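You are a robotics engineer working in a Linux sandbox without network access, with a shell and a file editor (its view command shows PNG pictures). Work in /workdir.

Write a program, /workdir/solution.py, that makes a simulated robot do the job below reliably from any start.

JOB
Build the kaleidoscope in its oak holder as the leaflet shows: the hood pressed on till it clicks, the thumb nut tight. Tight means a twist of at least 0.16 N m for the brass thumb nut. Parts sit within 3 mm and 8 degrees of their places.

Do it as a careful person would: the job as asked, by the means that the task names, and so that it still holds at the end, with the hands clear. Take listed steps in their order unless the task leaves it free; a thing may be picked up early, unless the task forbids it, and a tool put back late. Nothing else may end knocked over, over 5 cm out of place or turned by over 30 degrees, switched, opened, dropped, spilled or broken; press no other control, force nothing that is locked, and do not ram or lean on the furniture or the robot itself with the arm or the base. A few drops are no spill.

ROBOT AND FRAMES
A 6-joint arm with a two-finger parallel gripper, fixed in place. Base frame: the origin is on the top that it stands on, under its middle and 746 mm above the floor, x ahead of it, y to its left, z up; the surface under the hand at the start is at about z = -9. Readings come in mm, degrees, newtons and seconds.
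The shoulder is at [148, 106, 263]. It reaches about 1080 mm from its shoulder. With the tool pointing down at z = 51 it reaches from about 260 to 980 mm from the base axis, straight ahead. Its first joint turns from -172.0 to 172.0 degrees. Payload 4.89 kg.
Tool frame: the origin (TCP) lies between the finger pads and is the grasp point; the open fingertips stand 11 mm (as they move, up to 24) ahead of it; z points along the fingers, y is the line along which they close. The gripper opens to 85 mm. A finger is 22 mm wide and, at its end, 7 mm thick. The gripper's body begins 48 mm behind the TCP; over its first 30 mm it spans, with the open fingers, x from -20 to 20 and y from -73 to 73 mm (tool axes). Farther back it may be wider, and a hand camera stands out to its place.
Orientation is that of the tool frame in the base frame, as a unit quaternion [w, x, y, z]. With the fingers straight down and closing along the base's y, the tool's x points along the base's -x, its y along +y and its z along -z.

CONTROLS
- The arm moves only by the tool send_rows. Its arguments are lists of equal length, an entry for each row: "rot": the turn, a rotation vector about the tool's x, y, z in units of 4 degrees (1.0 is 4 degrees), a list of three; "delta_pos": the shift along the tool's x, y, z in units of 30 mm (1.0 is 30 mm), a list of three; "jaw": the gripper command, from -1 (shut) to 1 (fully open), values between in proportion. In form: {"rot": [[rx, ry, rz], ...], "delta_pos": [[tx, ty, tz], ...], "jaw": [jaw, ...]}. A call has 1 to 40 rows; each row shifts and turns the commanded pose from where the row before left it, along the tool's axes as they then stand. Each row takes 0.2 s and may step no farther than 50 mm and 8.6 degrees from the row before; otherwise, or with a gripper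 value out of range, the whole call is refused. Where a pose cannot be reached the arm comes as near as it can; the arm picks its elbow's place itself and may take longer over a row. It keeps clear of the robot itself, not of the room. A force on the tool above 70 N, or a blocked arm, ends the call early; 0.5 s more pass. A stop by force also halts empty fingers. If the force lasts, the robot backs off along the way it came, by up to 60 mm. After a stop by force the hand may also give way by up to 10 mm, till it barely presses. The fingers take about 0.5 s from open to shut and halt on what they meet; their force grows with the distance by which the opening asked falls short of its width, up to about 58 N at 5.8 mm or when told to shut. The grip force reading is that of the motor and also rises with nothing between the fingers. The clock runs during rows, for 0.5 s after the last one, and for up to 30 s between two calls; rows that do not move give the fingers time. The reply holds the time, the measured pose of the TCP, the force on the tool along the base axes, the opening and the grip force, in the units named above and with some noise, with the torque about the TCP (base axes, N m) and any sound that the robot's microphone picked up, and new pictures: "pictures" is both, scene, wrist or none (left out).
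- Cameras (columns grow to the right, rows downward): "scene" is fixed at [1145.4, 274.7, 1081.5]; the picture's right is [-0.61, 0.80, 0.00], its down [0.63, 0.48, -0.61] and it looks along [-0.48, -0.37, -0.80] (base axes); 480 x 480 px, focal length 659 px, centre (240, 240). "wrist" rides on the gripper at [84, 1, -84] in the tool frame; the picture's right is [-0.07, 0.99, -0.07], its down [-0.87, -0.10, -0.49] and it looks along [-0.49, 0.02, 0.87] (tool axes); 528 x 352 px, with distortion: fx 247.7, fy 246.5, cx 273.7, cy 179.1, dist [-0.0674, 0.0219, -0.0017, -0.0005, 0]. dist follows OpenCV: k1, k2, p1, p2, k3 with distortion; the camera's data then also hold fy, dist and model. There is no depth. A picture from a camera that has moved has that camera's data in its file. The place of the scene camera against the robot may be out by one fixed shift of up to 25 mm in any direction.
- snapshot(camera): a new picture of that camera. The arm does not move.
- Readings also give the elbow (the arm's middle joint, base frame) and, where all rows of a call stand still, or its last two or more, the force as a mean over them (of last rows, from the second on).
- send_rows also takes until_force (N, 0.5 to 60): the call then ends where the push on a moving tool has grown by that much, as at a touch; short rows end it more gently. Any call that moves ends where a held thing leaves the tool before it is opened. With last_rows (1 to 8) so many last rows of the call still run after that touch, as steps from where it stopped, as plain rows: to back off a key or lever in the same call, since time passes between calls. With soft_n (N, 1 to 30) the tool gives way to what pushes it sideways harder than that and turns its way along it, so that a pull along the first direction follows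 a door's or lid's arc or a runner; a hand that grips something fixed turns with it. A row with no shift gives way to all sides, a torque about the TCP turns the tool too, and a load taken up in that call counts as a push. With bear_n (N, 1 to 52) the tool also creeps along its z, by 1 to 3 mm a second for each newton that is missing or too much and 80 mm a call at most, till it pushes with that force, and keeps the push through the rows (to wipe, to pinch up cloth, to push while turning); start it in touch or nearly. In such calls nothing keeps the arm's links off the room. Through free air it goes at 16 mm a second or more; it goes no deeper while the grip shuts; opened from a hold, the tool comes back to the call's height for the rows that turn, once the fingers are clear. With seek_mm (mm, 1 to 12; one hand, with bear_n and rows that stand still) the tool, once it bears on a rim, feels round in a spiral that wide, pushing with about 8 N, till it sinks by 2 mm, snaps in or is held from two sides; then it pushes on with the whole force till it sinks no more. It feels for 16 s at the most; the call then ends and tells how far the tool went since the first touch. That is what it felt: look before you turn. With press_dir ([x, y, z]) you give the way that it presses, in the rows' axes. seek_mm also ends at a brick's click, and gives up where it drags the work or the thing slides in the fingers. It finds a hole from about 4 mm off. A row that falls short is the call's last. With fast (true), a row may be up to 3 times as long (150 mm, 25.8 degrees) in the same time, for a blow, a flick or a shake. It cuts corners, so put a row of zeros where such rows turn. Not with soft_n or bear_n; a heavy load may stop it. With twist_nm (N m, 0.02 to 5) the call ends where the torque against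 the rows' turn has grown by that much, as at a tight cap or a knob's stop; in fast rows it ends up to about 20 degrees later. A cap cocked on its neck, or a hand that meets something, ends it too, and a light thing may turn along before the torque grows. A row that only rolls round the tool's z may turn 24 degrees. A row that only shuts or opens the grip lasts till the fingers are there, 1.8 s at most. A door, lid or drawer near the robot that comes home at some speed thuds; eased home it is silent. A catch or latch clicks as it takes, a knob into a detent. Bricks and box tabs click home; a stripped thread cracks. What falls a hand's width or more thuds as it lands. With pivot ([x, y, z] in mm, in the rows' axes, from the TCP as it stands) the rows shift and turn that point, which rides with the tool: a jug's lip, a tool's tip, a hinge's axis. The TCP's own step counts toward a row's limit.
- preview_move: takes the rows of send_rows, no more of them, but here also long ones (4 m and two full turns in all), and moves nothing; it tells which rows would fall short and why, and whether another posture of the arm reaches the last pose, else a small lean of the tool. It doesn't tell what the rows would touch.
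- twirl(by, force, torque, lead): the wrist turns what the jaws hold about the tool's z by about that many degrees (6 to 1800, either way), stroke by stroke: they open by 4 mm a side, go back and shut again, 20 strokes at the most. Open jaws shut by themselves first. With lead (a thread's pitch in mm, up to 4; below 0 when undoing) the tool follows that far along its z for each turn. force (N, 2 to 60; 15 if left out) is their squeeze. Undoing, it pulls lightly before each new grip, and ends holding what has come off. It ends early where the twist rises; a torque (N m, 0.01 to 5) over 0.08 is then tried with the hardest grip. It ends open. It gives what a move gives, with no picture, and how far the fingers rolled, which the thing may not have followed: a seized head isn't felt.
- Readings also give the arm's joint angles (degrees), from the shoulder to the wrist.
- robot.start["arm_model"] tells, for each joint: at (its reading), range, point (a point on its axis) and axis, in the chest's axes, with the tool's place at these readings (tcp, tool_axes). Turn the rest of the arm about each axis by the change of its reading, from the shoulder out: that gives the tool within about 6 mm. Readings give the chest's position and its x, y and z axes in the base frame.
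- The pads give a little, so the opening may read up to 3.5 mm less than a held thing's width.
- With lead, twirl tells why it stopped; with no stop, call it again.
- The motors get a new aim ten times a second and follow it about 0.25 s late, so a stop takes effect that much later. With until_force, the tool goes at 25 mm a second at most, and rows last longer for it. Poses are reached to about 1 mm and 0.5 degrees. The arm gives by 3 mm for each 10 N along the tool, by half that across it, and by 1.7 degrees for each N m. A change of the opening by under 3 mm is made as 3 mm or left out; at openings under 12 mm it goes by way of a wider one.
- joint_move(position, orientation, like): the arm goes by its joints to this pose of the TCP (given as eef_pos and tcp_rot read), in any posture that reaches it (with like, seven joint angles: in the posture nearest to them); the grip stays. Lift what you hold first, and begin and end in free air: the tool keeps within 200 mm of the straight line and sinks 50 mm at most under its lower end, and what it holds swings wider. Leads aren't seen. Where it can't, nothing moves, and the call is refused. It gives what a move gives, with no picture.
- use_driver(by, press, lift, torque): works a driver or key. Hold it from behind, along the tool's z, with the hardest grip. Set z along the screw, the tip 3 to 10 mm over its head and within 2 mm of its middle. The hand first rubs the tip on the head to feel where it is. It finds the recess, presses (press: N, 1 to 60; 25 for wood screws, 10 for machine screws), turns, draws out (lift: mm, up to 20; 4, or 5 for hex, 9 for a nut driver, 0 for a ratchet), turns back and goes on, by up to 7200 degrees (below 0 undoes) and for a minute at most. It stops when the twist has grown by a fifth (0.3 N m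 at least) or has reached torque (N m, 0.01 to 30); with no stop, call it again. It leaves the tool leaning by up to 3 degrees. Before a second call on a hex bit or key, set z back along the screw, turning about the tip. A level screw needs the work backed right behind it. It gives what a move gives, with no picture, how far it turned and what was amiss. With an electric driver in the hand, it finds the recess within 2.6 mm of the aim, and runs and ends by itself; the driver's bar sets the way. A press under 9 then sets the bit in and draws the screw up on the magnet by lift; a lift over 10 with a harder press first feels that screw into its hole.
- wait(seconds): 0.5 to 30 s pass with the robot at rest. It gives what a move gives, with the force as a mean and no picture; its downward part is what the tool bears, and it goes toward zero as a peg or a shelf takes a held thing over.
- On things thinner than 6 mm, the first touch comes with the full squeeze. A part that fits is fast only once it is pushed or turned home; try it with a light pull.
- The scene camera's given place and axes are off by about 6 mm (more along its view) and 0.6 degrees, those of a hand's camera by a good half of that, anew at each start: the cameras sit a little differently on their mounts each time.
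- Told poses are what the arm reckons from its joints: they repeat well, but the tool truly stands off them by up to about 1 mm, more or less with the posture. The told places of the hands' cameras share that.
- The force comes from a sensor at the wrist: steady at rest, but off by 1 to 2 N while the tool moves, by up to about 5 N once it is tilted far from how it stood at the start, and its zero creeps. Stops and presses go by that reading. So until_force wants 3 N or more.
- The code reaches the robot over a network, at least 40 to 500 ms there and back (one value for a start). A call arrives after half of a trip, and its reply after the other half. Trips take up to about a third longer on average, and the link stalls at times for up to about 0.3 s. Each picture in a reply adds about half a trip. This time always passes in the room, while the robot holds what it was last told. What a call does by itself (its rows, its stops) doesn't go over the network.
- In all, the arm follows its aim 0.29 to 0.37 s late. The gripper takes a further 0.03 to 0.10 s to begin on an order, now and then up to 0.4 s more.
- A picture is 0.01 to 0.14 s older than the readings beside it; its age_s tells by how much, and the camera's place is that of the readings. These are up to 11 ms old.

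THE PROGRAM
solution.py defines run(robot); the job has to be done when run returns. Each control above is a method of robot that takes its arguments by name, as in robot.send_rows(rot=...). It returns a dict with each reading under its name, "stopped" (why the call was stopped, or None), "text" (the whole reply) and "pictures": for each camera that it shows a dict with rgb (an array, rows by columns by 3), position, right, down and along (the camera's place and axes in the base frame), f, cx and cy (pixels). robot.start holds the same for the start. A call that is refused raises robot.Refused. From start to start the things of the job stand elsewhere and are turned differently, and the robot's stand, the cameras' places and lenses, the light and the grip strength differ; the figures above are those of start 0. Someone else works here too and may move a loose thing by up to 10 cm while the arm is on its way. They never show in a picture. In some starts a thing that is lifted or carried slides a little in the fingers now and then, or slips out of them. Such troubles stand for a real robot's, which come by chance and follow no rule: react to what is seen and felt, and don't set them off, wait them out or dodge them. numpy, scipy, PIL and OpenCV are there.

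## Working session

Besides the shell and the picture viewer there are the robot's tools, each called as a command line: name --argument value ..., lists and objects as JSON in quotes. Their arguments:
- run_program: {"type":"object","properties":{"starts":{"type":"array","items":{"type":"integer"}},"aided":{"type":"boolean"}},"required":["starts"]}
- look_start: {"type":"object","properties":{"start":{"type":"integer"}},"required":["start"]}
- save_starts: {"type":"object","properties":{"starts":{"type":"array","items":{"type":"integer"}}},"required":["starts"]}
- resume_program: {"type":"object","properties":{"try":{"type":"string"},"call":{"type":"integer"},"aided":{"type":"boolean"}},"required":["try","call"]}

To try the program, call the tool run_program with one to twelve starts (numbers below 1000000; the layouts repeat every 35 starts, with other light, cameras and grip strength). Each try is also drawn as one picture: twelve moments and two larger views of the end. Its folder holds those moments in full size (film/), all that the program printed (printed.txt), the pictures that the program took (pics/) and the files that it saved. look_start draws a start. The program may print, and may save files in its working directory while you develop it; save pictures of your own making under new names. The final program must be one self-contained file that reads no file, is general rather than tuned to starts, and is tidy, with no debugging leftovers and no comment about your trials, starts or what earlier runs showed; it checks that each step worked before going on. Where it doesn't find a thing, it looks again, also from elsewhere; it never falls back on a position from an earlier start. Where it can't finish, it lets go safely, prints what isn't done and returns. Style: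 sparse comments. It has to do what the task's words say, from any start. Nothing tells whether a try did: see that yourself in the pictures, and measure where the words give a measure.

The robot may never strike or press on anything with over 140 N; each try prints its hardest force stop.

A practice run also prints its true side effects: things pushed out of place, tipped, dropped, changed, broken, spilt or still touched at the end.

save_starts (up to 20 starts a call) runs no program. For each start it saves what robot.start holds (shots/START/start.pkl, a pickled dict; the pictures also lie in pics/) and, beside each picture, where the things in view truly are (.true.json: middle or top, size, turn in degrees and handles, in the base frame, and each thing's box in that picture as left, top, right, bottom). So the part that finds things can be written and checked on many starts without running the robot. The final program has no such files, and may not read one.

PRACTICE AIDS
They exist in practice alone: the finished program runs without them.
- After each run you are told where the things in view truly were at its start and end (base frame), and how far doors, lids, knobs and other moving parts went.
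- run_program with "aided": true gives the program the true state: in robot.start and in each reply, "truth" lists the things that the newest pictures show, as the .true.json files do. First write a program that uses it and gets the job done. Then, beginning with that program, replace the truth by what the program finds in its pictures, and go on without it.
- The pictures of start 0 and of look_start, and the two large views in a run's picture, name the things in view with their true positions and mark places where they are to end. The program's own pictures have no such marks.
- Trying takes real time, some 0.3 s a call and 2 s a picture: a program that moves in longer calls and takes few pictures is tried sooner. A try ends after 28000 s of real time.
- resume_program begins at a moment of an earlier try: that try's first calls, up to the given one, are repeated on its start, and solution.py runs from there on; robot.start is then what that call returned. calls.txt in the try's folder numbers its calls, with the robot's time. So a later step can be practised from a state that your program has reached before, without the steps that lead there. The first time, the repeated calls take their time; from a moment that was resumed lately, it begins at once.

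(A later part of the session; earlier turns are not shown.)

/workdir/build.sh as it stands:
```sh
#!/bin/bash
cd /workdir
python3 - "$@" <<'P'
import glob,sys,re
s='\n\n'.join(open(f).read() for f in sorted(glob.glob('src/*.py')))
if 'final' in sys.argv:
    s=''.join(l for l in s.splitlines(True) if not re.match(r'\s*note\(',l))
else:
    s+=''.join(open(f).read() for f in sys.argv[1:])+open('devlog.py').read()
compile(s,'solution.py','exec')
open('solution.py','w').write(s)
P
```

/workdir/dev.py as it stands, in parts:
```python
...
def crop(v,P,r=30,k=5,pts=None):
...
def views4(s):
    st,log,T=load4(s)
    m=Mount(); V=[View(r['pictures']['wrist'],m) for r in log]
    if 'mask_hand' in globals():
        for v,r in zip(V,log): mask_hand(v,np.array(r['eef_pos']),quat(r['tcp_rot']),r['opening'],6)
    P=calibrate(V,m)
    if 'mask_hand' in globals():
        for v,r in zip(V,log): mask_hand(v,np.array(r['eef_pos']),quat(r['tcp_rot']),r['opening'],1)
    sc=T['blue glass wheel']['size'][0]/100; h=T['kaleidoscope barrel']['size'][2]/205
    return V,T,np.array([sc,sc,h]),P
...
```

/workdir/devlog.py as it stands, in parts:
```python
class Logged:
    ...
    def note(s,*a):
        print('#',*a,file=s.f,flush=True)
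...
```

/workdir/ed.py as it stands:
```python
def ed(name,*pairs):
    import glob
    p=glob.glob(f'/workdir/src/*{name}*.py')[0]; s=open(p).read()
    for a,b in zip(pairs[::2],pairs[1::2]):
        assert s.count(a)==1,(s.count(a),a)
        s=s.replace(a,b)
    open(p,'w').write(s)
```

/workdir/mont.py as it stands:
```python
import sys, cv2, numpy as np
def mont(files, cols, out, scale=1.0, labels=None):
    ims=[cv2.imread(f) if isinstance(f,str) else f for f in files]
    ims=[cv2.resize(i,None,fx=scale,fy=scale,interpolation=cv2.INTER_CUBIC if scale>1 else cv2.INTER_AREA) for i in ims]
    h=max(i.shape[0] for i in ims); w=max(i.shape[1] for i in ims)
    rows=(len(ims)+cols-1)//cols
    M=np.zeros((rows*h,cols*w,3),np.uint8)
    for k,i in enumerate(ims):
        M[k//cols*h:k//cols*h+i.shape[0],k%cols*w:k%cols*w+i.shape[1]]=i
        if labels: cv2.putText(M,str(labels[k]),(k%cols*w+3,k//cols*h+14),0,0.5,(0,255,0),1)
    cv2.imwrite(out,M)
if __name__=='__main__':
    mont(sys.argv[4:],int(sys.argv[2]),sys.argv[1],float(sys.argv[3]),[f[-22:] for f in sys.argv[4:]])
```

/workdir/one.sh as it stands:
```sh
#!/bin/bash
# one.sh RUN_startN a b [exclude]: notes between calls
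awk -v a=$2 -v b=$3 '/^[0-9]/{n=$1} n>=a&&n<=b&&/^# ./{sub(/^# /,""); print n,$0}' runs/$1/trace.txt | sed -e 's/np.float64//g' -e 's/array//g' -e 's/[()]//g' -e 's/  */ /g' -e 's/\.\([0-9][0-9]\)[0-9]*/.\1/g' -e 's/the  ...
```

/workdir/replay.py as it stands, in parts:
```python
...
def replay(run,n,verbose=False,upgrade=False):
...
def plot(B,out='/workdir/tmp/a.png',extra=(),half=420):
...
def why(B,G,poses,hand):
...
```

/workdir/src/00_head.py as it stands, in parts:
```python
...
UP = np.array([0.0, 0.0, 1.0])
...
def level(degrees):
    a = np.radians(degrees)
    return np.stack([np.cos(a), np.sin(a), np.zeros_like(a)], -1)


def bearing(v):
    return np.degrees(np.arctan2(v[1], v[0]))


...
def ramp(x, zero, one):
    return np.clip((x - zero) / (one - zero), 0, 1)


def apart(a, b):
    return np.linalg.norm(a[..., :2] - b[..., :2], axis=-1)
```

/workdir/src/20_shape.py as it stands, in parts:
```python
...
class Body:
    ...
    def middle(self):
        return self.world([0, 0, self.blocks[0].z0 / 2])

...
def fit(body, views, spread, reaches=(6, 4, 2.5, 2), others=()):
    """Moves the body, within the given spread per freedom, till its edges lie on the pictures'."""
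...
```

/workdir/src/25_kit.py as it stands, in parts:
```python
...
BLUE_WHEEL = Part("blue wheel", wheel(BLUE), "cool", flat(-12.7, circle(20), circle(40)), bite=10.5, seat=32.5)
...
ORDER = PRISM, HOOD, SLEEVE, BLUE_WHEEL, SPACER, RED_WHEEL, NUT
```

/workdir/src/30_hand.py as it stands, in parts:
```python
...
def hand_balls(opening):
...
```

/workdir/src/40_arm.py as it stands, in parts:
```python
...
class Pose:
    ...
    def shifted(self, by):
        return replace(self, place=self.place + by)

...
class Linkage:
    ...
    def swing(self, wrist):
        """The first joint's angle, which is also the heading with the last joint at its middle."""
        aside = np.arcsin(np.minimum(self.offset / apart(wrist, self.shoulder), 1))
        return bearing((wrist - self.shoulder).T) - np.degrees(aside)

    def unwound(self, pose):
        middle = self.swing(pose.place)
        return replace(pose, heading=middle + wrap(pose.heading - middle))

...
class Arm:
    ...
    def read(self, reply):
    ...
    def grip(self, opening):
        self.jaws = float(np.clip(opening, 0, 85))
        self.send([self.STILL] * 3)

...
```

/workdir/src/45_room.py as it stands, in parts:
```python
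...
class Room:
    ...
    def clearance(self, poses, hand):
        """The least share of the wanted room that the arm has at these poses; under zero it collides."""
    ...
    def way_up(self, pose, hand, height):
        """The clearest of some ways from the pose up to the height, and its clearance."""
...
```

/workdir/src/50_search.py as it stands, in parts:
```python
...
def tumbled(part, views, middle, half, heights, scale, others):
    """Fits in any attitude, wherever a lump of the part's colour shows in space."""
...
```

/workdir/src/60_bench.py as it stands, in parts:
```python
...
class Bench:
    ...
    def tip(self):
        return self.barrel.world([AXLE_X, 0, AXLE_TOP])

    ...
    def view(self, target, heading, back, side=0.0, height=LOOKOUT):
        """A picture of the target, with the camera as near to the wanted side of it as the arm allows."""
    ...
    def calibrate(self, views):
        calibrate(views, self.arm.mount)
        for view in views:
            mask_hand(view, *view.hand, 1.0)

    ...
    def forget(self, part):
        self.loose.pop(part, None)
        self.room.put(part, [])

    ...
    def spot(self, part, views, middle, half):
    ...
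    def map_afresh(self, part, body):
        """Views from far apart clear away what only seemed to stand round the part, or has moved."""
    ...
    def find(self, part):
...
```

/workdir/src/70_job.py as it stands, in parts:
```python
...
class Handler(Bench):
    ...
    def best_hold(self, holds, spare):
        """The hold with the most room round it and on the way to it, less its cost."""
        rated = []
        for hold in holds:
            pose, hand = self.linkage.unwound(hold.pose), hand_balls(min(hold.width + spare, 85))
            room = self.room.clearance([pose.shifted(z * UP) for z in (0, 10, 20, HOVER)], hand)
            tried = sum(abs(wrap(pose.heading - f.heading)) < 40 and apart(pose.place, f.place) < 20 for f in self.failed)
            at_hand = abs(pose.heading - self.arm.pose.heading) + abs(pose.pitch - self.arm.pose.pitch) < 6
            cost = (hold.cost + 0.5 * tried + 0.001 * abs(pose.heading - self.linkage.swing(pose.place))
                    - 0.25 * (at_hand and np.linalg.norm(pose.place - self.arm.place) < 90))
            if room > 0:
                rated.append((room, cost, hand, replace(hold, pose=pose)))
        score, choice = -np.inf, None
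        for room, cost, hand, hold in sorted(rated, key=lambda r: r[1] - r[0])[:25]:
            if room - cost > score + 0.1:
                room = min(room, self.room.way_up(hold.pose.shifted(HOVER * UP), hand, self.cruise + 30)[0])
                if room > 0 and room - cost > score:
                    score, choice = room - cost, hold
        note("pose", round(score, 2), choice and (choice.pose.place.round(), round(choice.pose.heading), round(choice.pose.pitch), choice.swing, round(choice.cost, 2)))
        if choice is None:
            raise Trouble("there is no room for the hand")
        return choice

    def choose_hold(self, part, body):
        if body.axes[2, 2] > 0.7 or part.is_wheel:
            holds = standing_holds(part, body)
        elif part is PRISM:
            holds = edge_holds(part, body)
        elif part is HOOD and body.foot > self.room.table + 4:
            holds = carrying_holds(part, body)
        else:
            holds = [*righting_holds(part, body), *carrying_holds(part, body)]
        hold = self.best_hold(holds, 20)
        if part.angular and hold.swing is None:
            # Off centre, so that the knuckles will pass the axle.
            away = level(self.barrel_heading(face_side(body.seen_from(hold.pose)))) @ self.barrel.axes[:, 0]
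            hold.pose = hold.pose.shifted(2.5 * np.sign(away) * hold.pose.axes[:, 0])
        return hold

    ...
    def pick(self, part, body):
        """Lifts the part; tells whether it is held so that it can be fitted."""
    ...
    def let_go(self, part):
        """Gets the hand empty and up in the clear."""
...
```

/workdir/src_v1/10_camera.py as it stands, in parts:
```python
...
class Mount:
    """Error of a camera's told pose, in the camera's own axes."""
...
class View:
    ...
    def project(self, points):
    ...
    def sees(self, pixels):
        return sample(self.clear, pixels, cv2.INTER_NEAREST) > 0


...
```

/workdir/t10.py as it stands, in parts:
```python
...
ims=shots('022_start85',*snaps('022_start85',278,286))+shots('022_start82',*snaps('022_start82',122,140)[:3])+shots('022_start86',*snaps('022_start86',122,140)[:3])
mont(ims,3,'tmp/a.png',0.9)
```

```bash
cd /workdir && ./one.sh 035_start157 440 810 'PECK|weight|^[0-9]+ *$|spot|pose' | cut -c1-100 | awk '/sunk/{printf "%s|", $5 $6 $7 $8 $9; next} {print ""; printf "%s", $0}' ; echo; echo; ./one.sh 035_start164 100 390 'weight|in hand' | cut -c1-110
```

```text
471 close 2 [-0.88 -0.22 0.05] [0. 0. 1.] 0.49 0.89
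477 last [ 0.24 -0.28 0. ] 0.87 [-0.02 0.24 0.27]
479 in hand [ 0.21 0.04 -0.6 ] 0.06 0.9
485 lean [-0.09 -0.18] 79 [0.6 0.79] 0.74
488 in hand [0.09 0.06 0.15] 0.49 0.798.9[-0.03-0.01]|9.0[-0.230.34]|8.8[-0.12-0.18]|
510 lean [0.29 0.29] 77 [0.27 0.34] 0.75
513 in hand [-0.59 0.23 0.59] 1.72 0.7513.5[0.550.3]|8.8[-0.75-0.1]|13.7[0.85-0.7]|
535 lean [-0.52 -0.69] 81 [0.09 1.03] 0.73
538 in hand [-0.52 0.18 0.71] 1.72 0.7513.5[0.051.47]|8.7[-0.44-0.39]|13.7[1.350.37]|
560 lean [-0.02 -0.61] 83 [0.51 0.61] 0.8
563 in hand [-0.59 0.04 0.69] 1.78 0.778.9[-1.060.49]|13.8[0.71-1.13]|13.8[0.510.87]|
585 lean [-0.27 -0.31] 77 [0.1 0.05] 0.73
588 in hand [-0.46 0.14 0.56] 1.47 0.769.1[-0.83-0.12]|13.8[2.37-0.32]|9.0[-0.771.21]|
606 TROUBLE the thumb nut does not go on [ 670.2 -340.8 221.1]
612 in hand [-0.25 0.1 0.75] 2.67 0.73
615 in hand [-0.53 0.28 0.55] 1.74 0.87
620 set down -0.31
623 ===== thumb nut
643 close 2 [-0.74 -0.33 -0.06] [0. 0. 1.] 0.49 0.89
649 last [0.14 0.08 0. ] 0.83 [-0.05 -0.56 0.39]
651 in hand [ 0.12 0.11 -0.71] 0.11 0.89
657 lean [0.23 0.12] 77 [-0.27 1. ] 0.81
660 in hand [0.22 0.19 0.31] 0.45 0.778.9[-0.130.34]|13.7[-0.440.9]|8.7[-0.41-0.67]|
682 lean [0.3 0.11] 80 [-0.05 0.41] 0.8
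685 in hand [-0.07 0.1 0.75] 1.72 0.7513.4[1.080.64]|8.7[-0.95-0.33]|8.8[0.26-0.28]|
707 lean [-0.7 -0.65] 80 [-0.49 0.15] 0.69
710 in hand [-0.26 0.16 0.68] 1.9 0.7613.9[0.180.97]|9.0[0.09-0.38]|8.9[0.24-0.18]|
732 lean [0.27 0.09] 77 [-0.58 -0.35] 0.75
735 in hand [-0.19 0.44 0.81] 2.65 0.76
735 SLID [-0.16 0.44 0.82]12.9[-1.461.31]|8.1[0.89-0.54]|
746 RECENTRE [ 0.38 -0.94 -1.18]
752 twirl [ 0.6 6.6 -0.2] 900.0
761 in place thumb nut [1.26 6.05 6.12] 0.72
761 ===== thumb nut
768 twirl [-0.8 0.8 -0.7] 900.0
777 in place thumb nut [-0.71 -5.71 2.87] 0.7
777 ===== thumb nut
784 twirl the twist at the wrist rose to the torque asked for [0.6 6. 0.3] 592.0
793 in place thumb nut [-0.01 -0.38 1.66] 0.71
793 ===== thumb nut
800 twirl the twist at the wrist rose to the torque asked for [-0.3 -0.2 0.5] 1.0
809 in place thumb nut [-0.12 -0. 1.59] 0.68
809 ===== thumb nut

104 spot mirror prism [ 639.37, -140.12, 68.8 ], 0.84, [0., 0., 1.]
104 pose 0.99 [ 637., -146., 150.], -20, 0, None, 0.0
111 close 2 [-0.28 0.42 -0.11] [0. 0. 1.] 0.14 0.96
111 pose 1.24 [ 637., -145., 150.], -20, 0, None, 0.0
117 last [ 0.12 -0.12 0. ] 0.97 [ 0.14 -0.04 -0.14]
131 sunk mirror prism 2.5 [0.32 0.44]
141 in place mirror prism [ 0.9 -0.23 -0.82] 0.92
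141 ===== mirror prism
141 ===== hood
154 spot hood [ 825.64, -358.01, 8.19], 0.84, [0., 0., 1.]
154 pose -0.6 [ 822., -365., 28.], -8, 18, 7.10e-15, 0.68
158 close 1 [-1.26 0.45 -0.26] [0. 0. 1.] 0.48 0.89
158 pose -0.39 [ 821., -365., 28.], -8, 18, 7.10e-15, 0.68
164 last [-0.19 -0.05 0. ] 0.92 [ 0.69 -0.61 0.32]
171 pose 2.01 [ 635., -146., 28.], -20, 18, None, -1.01
172 TROUBLE in let_go stopped in row 5: the held thing left the tool [ 822. -364.6 203.3]
174 ===== hood
187 spot hood [ 891.3 , -388.61, 7.69], 0.79, [ 0., 0., -1.]
199 spot hood [ 891.85, -388.69, 6.3 ], 0.79, [ 0., 0., -1.]
199 pose -1.71 [ 891., -401., 20.], 49, 34, 0.0, 1.99
203 close 1 [-1.41 2.11 0.35] [ 0. 0. -1.] 0.64 0.72
203 pose -inf None
203 TROUBLE there is no room for the hand [ 891.1 -399.1 54.6]
204 ===== hood
217 spot hood [ 891.7 , -388.68, 6.95], 0.79, [ 0., 0., -1.]
217 pose -1.69 [ 891., -401., 21.], 49, 34, 0.0, 1.99
221 close 1 [-1.46 1.91 0.22] [ 0. 0. -1.] 0.65 0.77
221 pose -inf None
221 TROUBLE there is no room for the hand [ 890.9 -399.8 55.9]
222 ===== hood
235 spot hood [ 891.7 , -388.82, 6.98], 0.79, [ 0., 0., -1.]
235 pose -inf None
245 pose 0.96 [ 884., -391., 21.], -71, 28, -90.0, 0.0
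252 close 2 [-1.6 1.61 0.66] [ 0. 0. -1.] 0.67 0.8
252 pose 1.21 [ 883., -389., 22.], -71, 28, -90.0, 0.0
258 last [-0.11 0.32 0. ] 0.82 [-0.14 0.13 -0.37]
265 pose 1.95 [ 656., -142., 28.], 20, -62, None, -1.0
268 SLID [ 2.08 -0.04 2.55]
273 set down 0.01
276 ===== hood
289 spot hood [ 638.24, -138.83, 12.92], 0.83, [-0.95, -0.31, 0. ]
289 pose 0.26 [ 638., -139., 17.], 18, 0, -53.99, 0.19
296 close 2 [0.3 0.7 0.54] [-0.95 -0.32 0. ] 0.57 0.78
296 pose 0.51 [ 639., -138., 18.], 19, 0, -53.99, 0.19
310 pose 2.03 [ 640., -140., 17.], 40, -54, None, -1.1
318 set down -0.57
321 ===== hood
334 spot hood [ 645.15, -137.48, 7.87], 0.9, [0., 0., 1.]
334 pose 0.98 [ 651., -133., 26.], -50, 0, None, 0.0
341 close 2 [-0.73 0.75 -0.34] [0. 0. 1.] 0.38 0.86
341 pose 1.23 [ 650., -132., 25.], -50, 0, None, 0.0
347 last [-0.22 0.26 0. ] 0.81 [-0.09 -0.75 0.49]
359 sunk hood 1.3 [ 0.19 -0.03]
369 in place hood [0.71 0.31 0.58] 0.81
369 ===== hood
379 pressed snap 40 -5.53
388 in place hood [-0.9 -0.43 -0.84] 0.79
388 ===== hood
388 ===== sleeve
```

```bash
cd /workdir && for p in "thumb nut" "spacer" "red wheel" "blue wheel" "sleeve" "hood" "mirror prism"; do echo -n "sunk $p: "; cat runs/0{16,28,35}_start*/trace.txt | grep "^# sunk $p" | sed "s/# sunk $p //" | awk '{printf "%d\n", ($1+100.5)}' | sort -n | uniq -c | awk '{printf "%d x%d, ", $2-100, $1}'; echo; done
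python3 - <<'P'
import glob,re,numpy as np
D={}
for f in sorted(glob.glob('runs/016_*/trace.txt')+glob.glob('runs/028_*/trace.txt')+glob.glob('runs/035_*/trace.txt')):
    last={}
    for l in open(f):
        m=re.match(r'# in place (.*) \[(.*)\] (.*)',l)
        if m: last[m[1]]=(float(m[2].split()[2]),float(m[3]))
    for k,v in last.items(): D.setdefault(k,[]).append(v)
for k,v in D.items(): v=np.array(v); print(k,len(v),'gap',np.percentile(v[:,0],[0,10,50,90,100]).round(1),'match',np.percentile(v[:,1],[0,10,50]).round(2))
P
cat > t13.py <<'P'
from replay import *
B,G=replay('035_start162',403)
part=G['SPACER']; body=B.spot(part,B.overview,B.last_seen[part],60); B.forget(part)
plot(B,extra=[body.place],half=330)
out=[]
for h in G['standing_holds'](part,body):
    pose=B.linkage.unwound(h.pose); hand=G['hand_balls'](h.width+20); P=[pose.shifted(z*G['UP']) for z in (0,10,20,32)]
    out.append((B.room.clearance(P,hand),round(pose.heading),pose.pitch,P,hand))
for c,hd,p,P,hand in sorted(out,key=lambda o:-o[0])[:8]: print(round(c,2),hd,p,why(B,G,P,hand),round(B.room.way_up(P[-1],hand,B.cruise+30)[0],2))
P
timeout 560 python3 t13.py
```

```text
sunk thumb nut: 4 x1, 5 x5, 6 x10, 7 x8, 8 x2, 9 x14, 11 x1, 12 x1, 13 x2, 14 x9, 
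sunk spacer: -1 x1, 0 x6, 24 x1, 25 x14, 26 x3, 27 x2, 37 x2, 38 x2, 
sunk red wheel: -1 x5, 0 x4, 15 x1, 16 x16, 18 x1, 27 x2, 28 x4, 
sunk blue wheel: -1 x2, 0 x2, 1 x1, 38 x2, 41 x5, 42 x15, 43 x1, 54 x1, 
sunk sleeve: 0 x4, 1 x2, 4 x1, 7 x5, 73 x3, 74 x7, 75 x5, 77 x1, 
sunk hood: 0 x2, 1 x8, 2 x16, 3 x1, 8 x1, 18 x28, 19 x14, 20 x20, 21 x9, 26 x1, 
sunk mirror prism: -1 x1, 0 x2, 2 x18, 3 x7, 129 x1, 130 x2, 
mirror prism 28 gap [-0.9 -0.8 -0.3  0.2  0.6] match [0.73 0.89 0.94]
hood 28 gap [-1.1 -0.9 -0.4  0.3  0.6] match [0.71 0.77 0.83]
sleeve 28 gap [-1.1 -0.8 -0.5  0.1  0.3] match [0.6  0.67 0.77]
blue wheel 28 gap [-0.8 -0.5 -0.3  0.   0.4] match [0.82 0.85 0.91]
spacer 27 gap [-1.  -0.4  0.   0.6  1.1] match [0.56 0.62 0.71]
red wheel 27 gap [-2.3 -1.2 -0.6 -0.2  0.1] match [0.58 0.6  0.73]
thumb nut 26 gap [-0.4 -0.3  0.2  0.8  1.6] match [0.6  0.65 0.68]
spot spacer (array([-199.24, -388.05,    4.28]), 0.67, array([-0.01,  0.97,  0.25]))
-0.95 -89 18 (5.7, (-14, 'stand', np.float64(46.0), array([ -85., -208.,  236.]))) -0.7
-0.95 -269 -18 (5.7, (-14, 'stand', np.float64(46.0), array([ -85., -208.,  236.]))) -0.7
-1.26 -89 -52 (5.4, (-19, 'stand', np.float64(63.0), array([ -90., -206.,  560.]))) -1.71
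-1.6 -269 -10 (6.4, (-24, 'stand', np.float64(63.0), array([ -98., -159.,  512.]))) -1.32
-1.6 -89 10 (6.4, (-24, 'stand', np.float64(63.0), array([ -98., -159.,  512.]))) -1.32
-2.03 -89 -60 (5.2, (-30, 'all round', np.float64(46.0), array([-204., -624.,  132.]))) -1.13
-2.55 -89 26 (4.4, (-38, 'stand', np.float64(46.0), array([ -85., -208.,  236.]))) -2.07
-2.55 -269 -26 (4.4, (-38, 'stand', np.float64(46.0), array([ -85., -208.,  236.]))) -2.07
```

```bash
cd /workdir; ./one.sh 035_start162 0 470 'weight|in hand|close|last|lean|sunk|seek' | grep -E "spacer|table|fine|calib" | cut -c1-120 | head -30; cat > t13.py <<'P'
exec(open('dev.py').read())
L=pickle.load(open('runs/035_start162/log.pkl','rb'))
ims=[]
for i,(n,kw,r) in enumerate(L[:404]):
    if i and 'wrist' in (r.get('pictures') or {}) and (i<50 or i>325):
        v=View(r['pictures']['wrist'],Mount()); p=v.project(np.array([235,-754,-3.]))
        if (p>0).all() and (p<v.size).all():
            c=crop(v,[235,-754,-3],r=24,k=2); cv2.putText(c,str(i),(2,12),0,.45,(0,255,255)); ims.append(c)
while len(ims)%12: ims.append(ims[0]*0)
cv2.imwrite('tmp/a.png',np.vstack([np.hstack(ims[k:k+12]) for k in range(0,len(ims),12)]))
P
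python3 t13.py
```

```text
17 calibrate 500 [-1.93 6.32 -2.31 0.01 -0.1 -0.09] 0.26
17 fine [ 250.34 -675.29 146.51] [1.03 1.03 1.08] -134.75 0.76
47 calibrate 1937 [-1.82 5.59 1.19 0.03 -0.11 0.06] 0.32
47 fine [ 250.26 -675.29 145.58] [1.02 1.02 1.07] -134.98 0.78
47 spot spacer [ 235.54, -752.29, -3.36], 0.79, [0., 0., 1.]
47 table -8.20 [-7.97 -8.4 -7.77 -8.21 -8.21 -8.31 -8.94]
345 ===== spacer
358 spot spacer [ 71.29, -615.01, 0.93], 0.65, [0.24, 0.97, 0. ]
370 spot spacer [ -68.27, -582.38, 2.47], 0.59, [-0.13, 0.99, 0. ]
382 spot spacer [-186.76, -356.42, 1.29], 0.56, [0.64, 0.77, 0. ]
394 spot spacer [-199.33, -388.01, 4.1 ], 0.67, [ 0.01, -0.97, -0.25]
404 ===== spacer
416 spot spacer [-167.54, -389.02, 1.13], 0.62, [ 0.26, -0.89, -0.38]
426 ===== spacer
439 spot spacer [ -57.3 , -314.74, 17.89], 0.54, [-0.77, 0.45, 0.45]
451 spot spacer [ 64.85, -184.61, 237.2 ], 0.62, [-0.95, -0.31, 0.1 ]
465 spot spacer [-181.09, -358.99, 2.77], 0.57, [-0.91, 0.42, 0. ]
```

View /workdir/tmp/a.png

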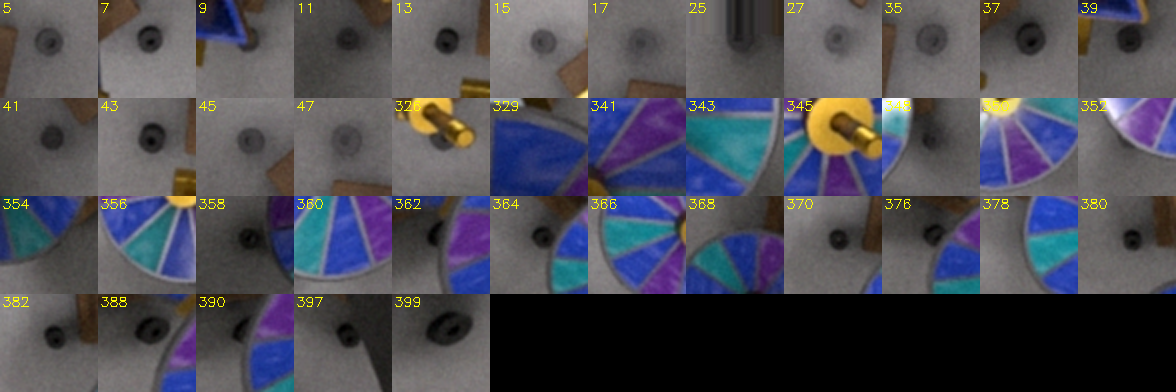

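```bash
cd /workdir && python3 - <<'P'
from ed import ed
ed('kit','seat=73.4, short=8.5','seat=73.4, short=9.8')
ed('bench',
'''        self.loose, self.last_seen = {}, {}
        self.built, self.overview, self.decoys, self.on_table = [], [], [], []
''','''        self.loose, self.first_seen, self.last_seen = {}, {}, {}
        self.built, self.first_views, self.overview, self.decoys, self.on_table = [], [], [], [], []
''',
'''            self.spot(part, views, self.barrel.place, 480)
''','''            self.spot(part, views, self.barrel.place, 480)
        self.first_views, self.first_seen = views, {part: body for part, body in self.loose.items() if body.match > 0.65}
''',
'''            found = tumbled(part, views, middle, min(half, 130), np.arange(self.room.table, self.tip[2] + 20, 6), scale, fixed)
''','''            heights = np.arange(self.room.table, self.tip[2] + 20, 6)
            found = [body for body in tumbled(part, views, middle, min(half, 130), heights, scale, fixed)
                     if body.foot < self.room.table + 30 or apart(body.middle, self.barrel.place) < 90]
''',
'''        """Sightings count for less on other things, and where a closer look showed nothing."""
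        crowded = any(apart(body.middle, b.middle) < apart(b.corners, b.middle).max() for b in self.bodies)
        return 0.1 * crowded + 0.2 * sum(
            other is part and apart(body.middle, decoy.middle) < 12 and abs(body.middle[2] - decoy.middle[2]) < 3
            for other, decoy in self.decoys)
''','''        """Sightings count for less on other things, where they led to nothing, and where all is as it was at first."""
        crowded = any(apart(body.middle, b.middle) < apart(b.corners, b.middle).max() for b in self.bodies)
        in_vain = sum(other is part and apart(body.middle, decoy.middle) < 12 and abs(body.middle[2] - decoy.middle[2]) < 3
                      for other, decoy in self.decoys)
        as_at_first = 0.0
        if part in self.first_seen and apart(body.middle, self.first_seen[part].middle) > 25 and body.match > 0.4:
            as_at_first = ramp(fit(body, self.first_views, [1, 1, 1, 0, 0, 0, 0, 0], (2, 2)).match / body.match, 0.45, 0.7)
        note("doubt", part.name, body.middle.round(), round(body.match, 2), crowded, round(float(as_at_first), 2)) if body.match > 0.5 else 0
        return 0.1 * crowded + 0.2 * in_vain + 0.22 * as_at_first
''',
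'''            middle = self.linkage.swing(near)
            self.overview = [self.view(near + 50 * UP, middle + angle, 15, side)
''','''            middle = self.linkage.swing(near)
            overhung = BLUE_WHEEL in self.built and self.last_seen[part][2] < self.room.table + 60
            aim = near + 50 * UP + overhung * np.clip(195 - 1.5 * apart(near, self.tip), 0, 130) * level(bearing(near - self.tip))
            self.overview = [self.view(aim, middle + angle, 15, side)
''')
ed('job','''        try:
            hold = self.choose_hold(part, body)
        except Trouble:
            self.map_afresh(part, body)
            hold = self.choose_hold(part, body)
        for _ in range(3):''','''        hold = self.first_hold(part, body)
        for _ in range(3):''',
'''    def examine(self''','''    def first_hold(self, part, body):
        """A good hold if the map allows one, else the best after another look round."""
        with suppress(Trouble):
            hold = self.choose_hold(part, body)
            if hold.cost < 1.0:
                return hold
        self.map_afresh(part, body)
        try:
            return self.choose_hold(part, body)
        except Trouble:
            self.decoys += [(part, body)] * (body.match < 0.7)
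            raise

    def examine(self''')
P
cat > t13.py <<'P'
from replay import *
import pickle
B0,G0=replay('035_start162',47)
L=pickle.load(open('runs/035_start162/log.pkl','rb'))
B,G=replay('035_start162',358,upgrade=['60_','70_','80_'])
V=[]
for i,(n,kw,r) in enumerate(L[:470]):
    if 'eef_pos' in r: B.arm.read(r)
    if i and 'wrist' in (r.get('pictures') or {}):
        v=G['View'](r['pictures']['wrist'],B.arm.mount); v.hand=(B.arm.place,B.arm.axes,B.arm.opening); G['mask_hand'](v,*v.hand,1); V.append((i,v))
N={p.name:p for p in G['ORDER']}; part=G['SPACER']
B.first_views=[v for i,v in V if i<=47]; B.first_seen={N[p.name]:G['Body'](N[p.name].blocks,b.scale,b.place,b.axes,b.match) for p,b in B0.loose.items()}
for a,b,c in ((346,358,[235,-752,0]),(359,370,[71,-615,0]),(371,382,[-68,-582,0]),(383,394,[-187,-356,0])):
    B.spot(part,[v for i,v in V if a<=i<=b],np.array(c,float),260)
B.forget(part); body=B.first_seen[part]
out=[]
for h in G['standing_holds'](part,body):
    pose=B.linkage.unwound(h.pose); hand=G['hand_balls'](h.width+20); P=[pose.shifted(z*G['UP']) for z in (0,10,20,32)]
    out.append((B.room.clearance(P,hand),round(pose.heading),pose.pitch,P,hand))
for c,hd,p,P,hand in sorted(out,key=lambda o:-o[0])[:4]: print(round(c,2),hd,p,why(B,G,P,hand),round(B.room.way_up(P[-1],hand,B.cruise+30)[0],2))
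P
timeout 570 python3 t13.py
```

```text
doubt spacer [  71. -615.    1.] 0.64 False 1.0
spot spacer (array([ 235.26, -752.67,   -3.06]), 0.47, array([0., 0., 1.]))
doubt spacer [-172. -581.    2.] 0.54 False 0.67
doubt spacer [-187. -356.    1.] 0.55 False 1.0
doubt spacer [ -68. -582.    2.] 0.58 False 1.0
spot spacer (array([ 236.45, -752.82,   -4.01]), 0.48, array([0., 0., 1.]))
doubt spacer [-186. -357.    2.] 0.59 False 1.0
doubt spacer [-255. -323.    1.] 0.58 False 1.0
doubt spacer [-162. -580.   18.] 0.55 False 1.0
spot spacer (array([ -97.23, -343.46,    1.33]), 0.39, array([-0.52,  0.85,  0.  ]))
doubt spacer [-304. -269.   -0.] 0.59 False 1.0
doubt spacer [-301. -174.    1.] 0.61 False 1.0
doubt spacer [-243. -360.    4.] 0.51 False 1.0
doubt spacer [-313. -265.    3.] 0.54 False 1.0
doubt spacer [ -48. -300.   23.] 0.68 False 0.0
doubt spacer [-281. -319.    6.] 0.71 False 1.0
spot spacer (array([ -47.86, -300.4 ,   22.99]), np.float64(0.58), array([ 0.84, -0.29, -0.45]))
-0.24 -225 34 (1.7, (-4, 'barrel', np.float64(5.0), array([ 255., -740.,    3.]))) -0.65
-0.25 -210 34 (4.8, (-4, 'barrel', np.float64(5.0), array([ 250., -734.,    3.]))) -0.03
-0.33 -240 34 (-0.3, (0, 'barrel', np.float64(5.0), array([ 255., -740.,    3.]))) -1.03
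-0.41 -255 26 (0.1, (-6, 'barrel', np.float64(21.0), array([ 244., -746.,  166.]))) -0.59
```

```bash
cd /workdir && python3 - <<'P'
from ed import ed
ed('holds','''    skims: bool = False
''','''    skims: bool = False
    spare: float = 20.0  # how much wider than the part the fingers come down
''')
ed('job','def best_hold(self, holds, spare):','def best_hold(self, holds):',
'hand_balls(min(hold.width + spare, 85))','hand_balls(min(hold.width + hold.spare, 85))',
'''        hold = self.best_hold(holds, 20)
''','''        hold = self.best_hold(way for wide in holds for way in (wide, replace(wide, spare=9, cost=wide.cost + 0.4)))
''',
'''        self.failed.append(hold.pose)
        self.tare''','''        self.failed.append(hold.pose)
        arm.grip(hold.width + hold.spare)
        self.tare''',
'''heading, pitch), arm.opening, cost))
        pose = self.best_hold(holds, 16).pose''','''heading, pitch), arm.opening, cost, spare=16))
        pose = self.best_hold(holds).pose''')
ed('build','''    def add(self, part):
        """Puts the part on and fastens it; after any mishap it goes on from what it sees."""
''','''    def move_aside(self, part):
        """Takes the part away from where the wheels will hang over it."""
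        self.failed = []
        for _ in range(4):
            if part not in self.loose or apart(self.loose[part].middle, self.tip) > 50 * self.barrel.scale[0] + 50:
                return
            with suppress(Trouble):
                self.pick(part, self.find(part))
            self.let_go(part)
            self.find(part)

    def add(self, part):
        """Puts the part on and fastens it; after any mishap it goes on from what it sees."""
''','''        for part in ORDER:
            builder.add(part)
''','''        for step, part in enumerate(ORDER):
            if part is BLUE_WHEEL:
                for later in ORDER[step + 1:]:
                    builder.move_aside(later)
            builder.add(part)
''')
P
./build.sh
```

```text
(no output)
```

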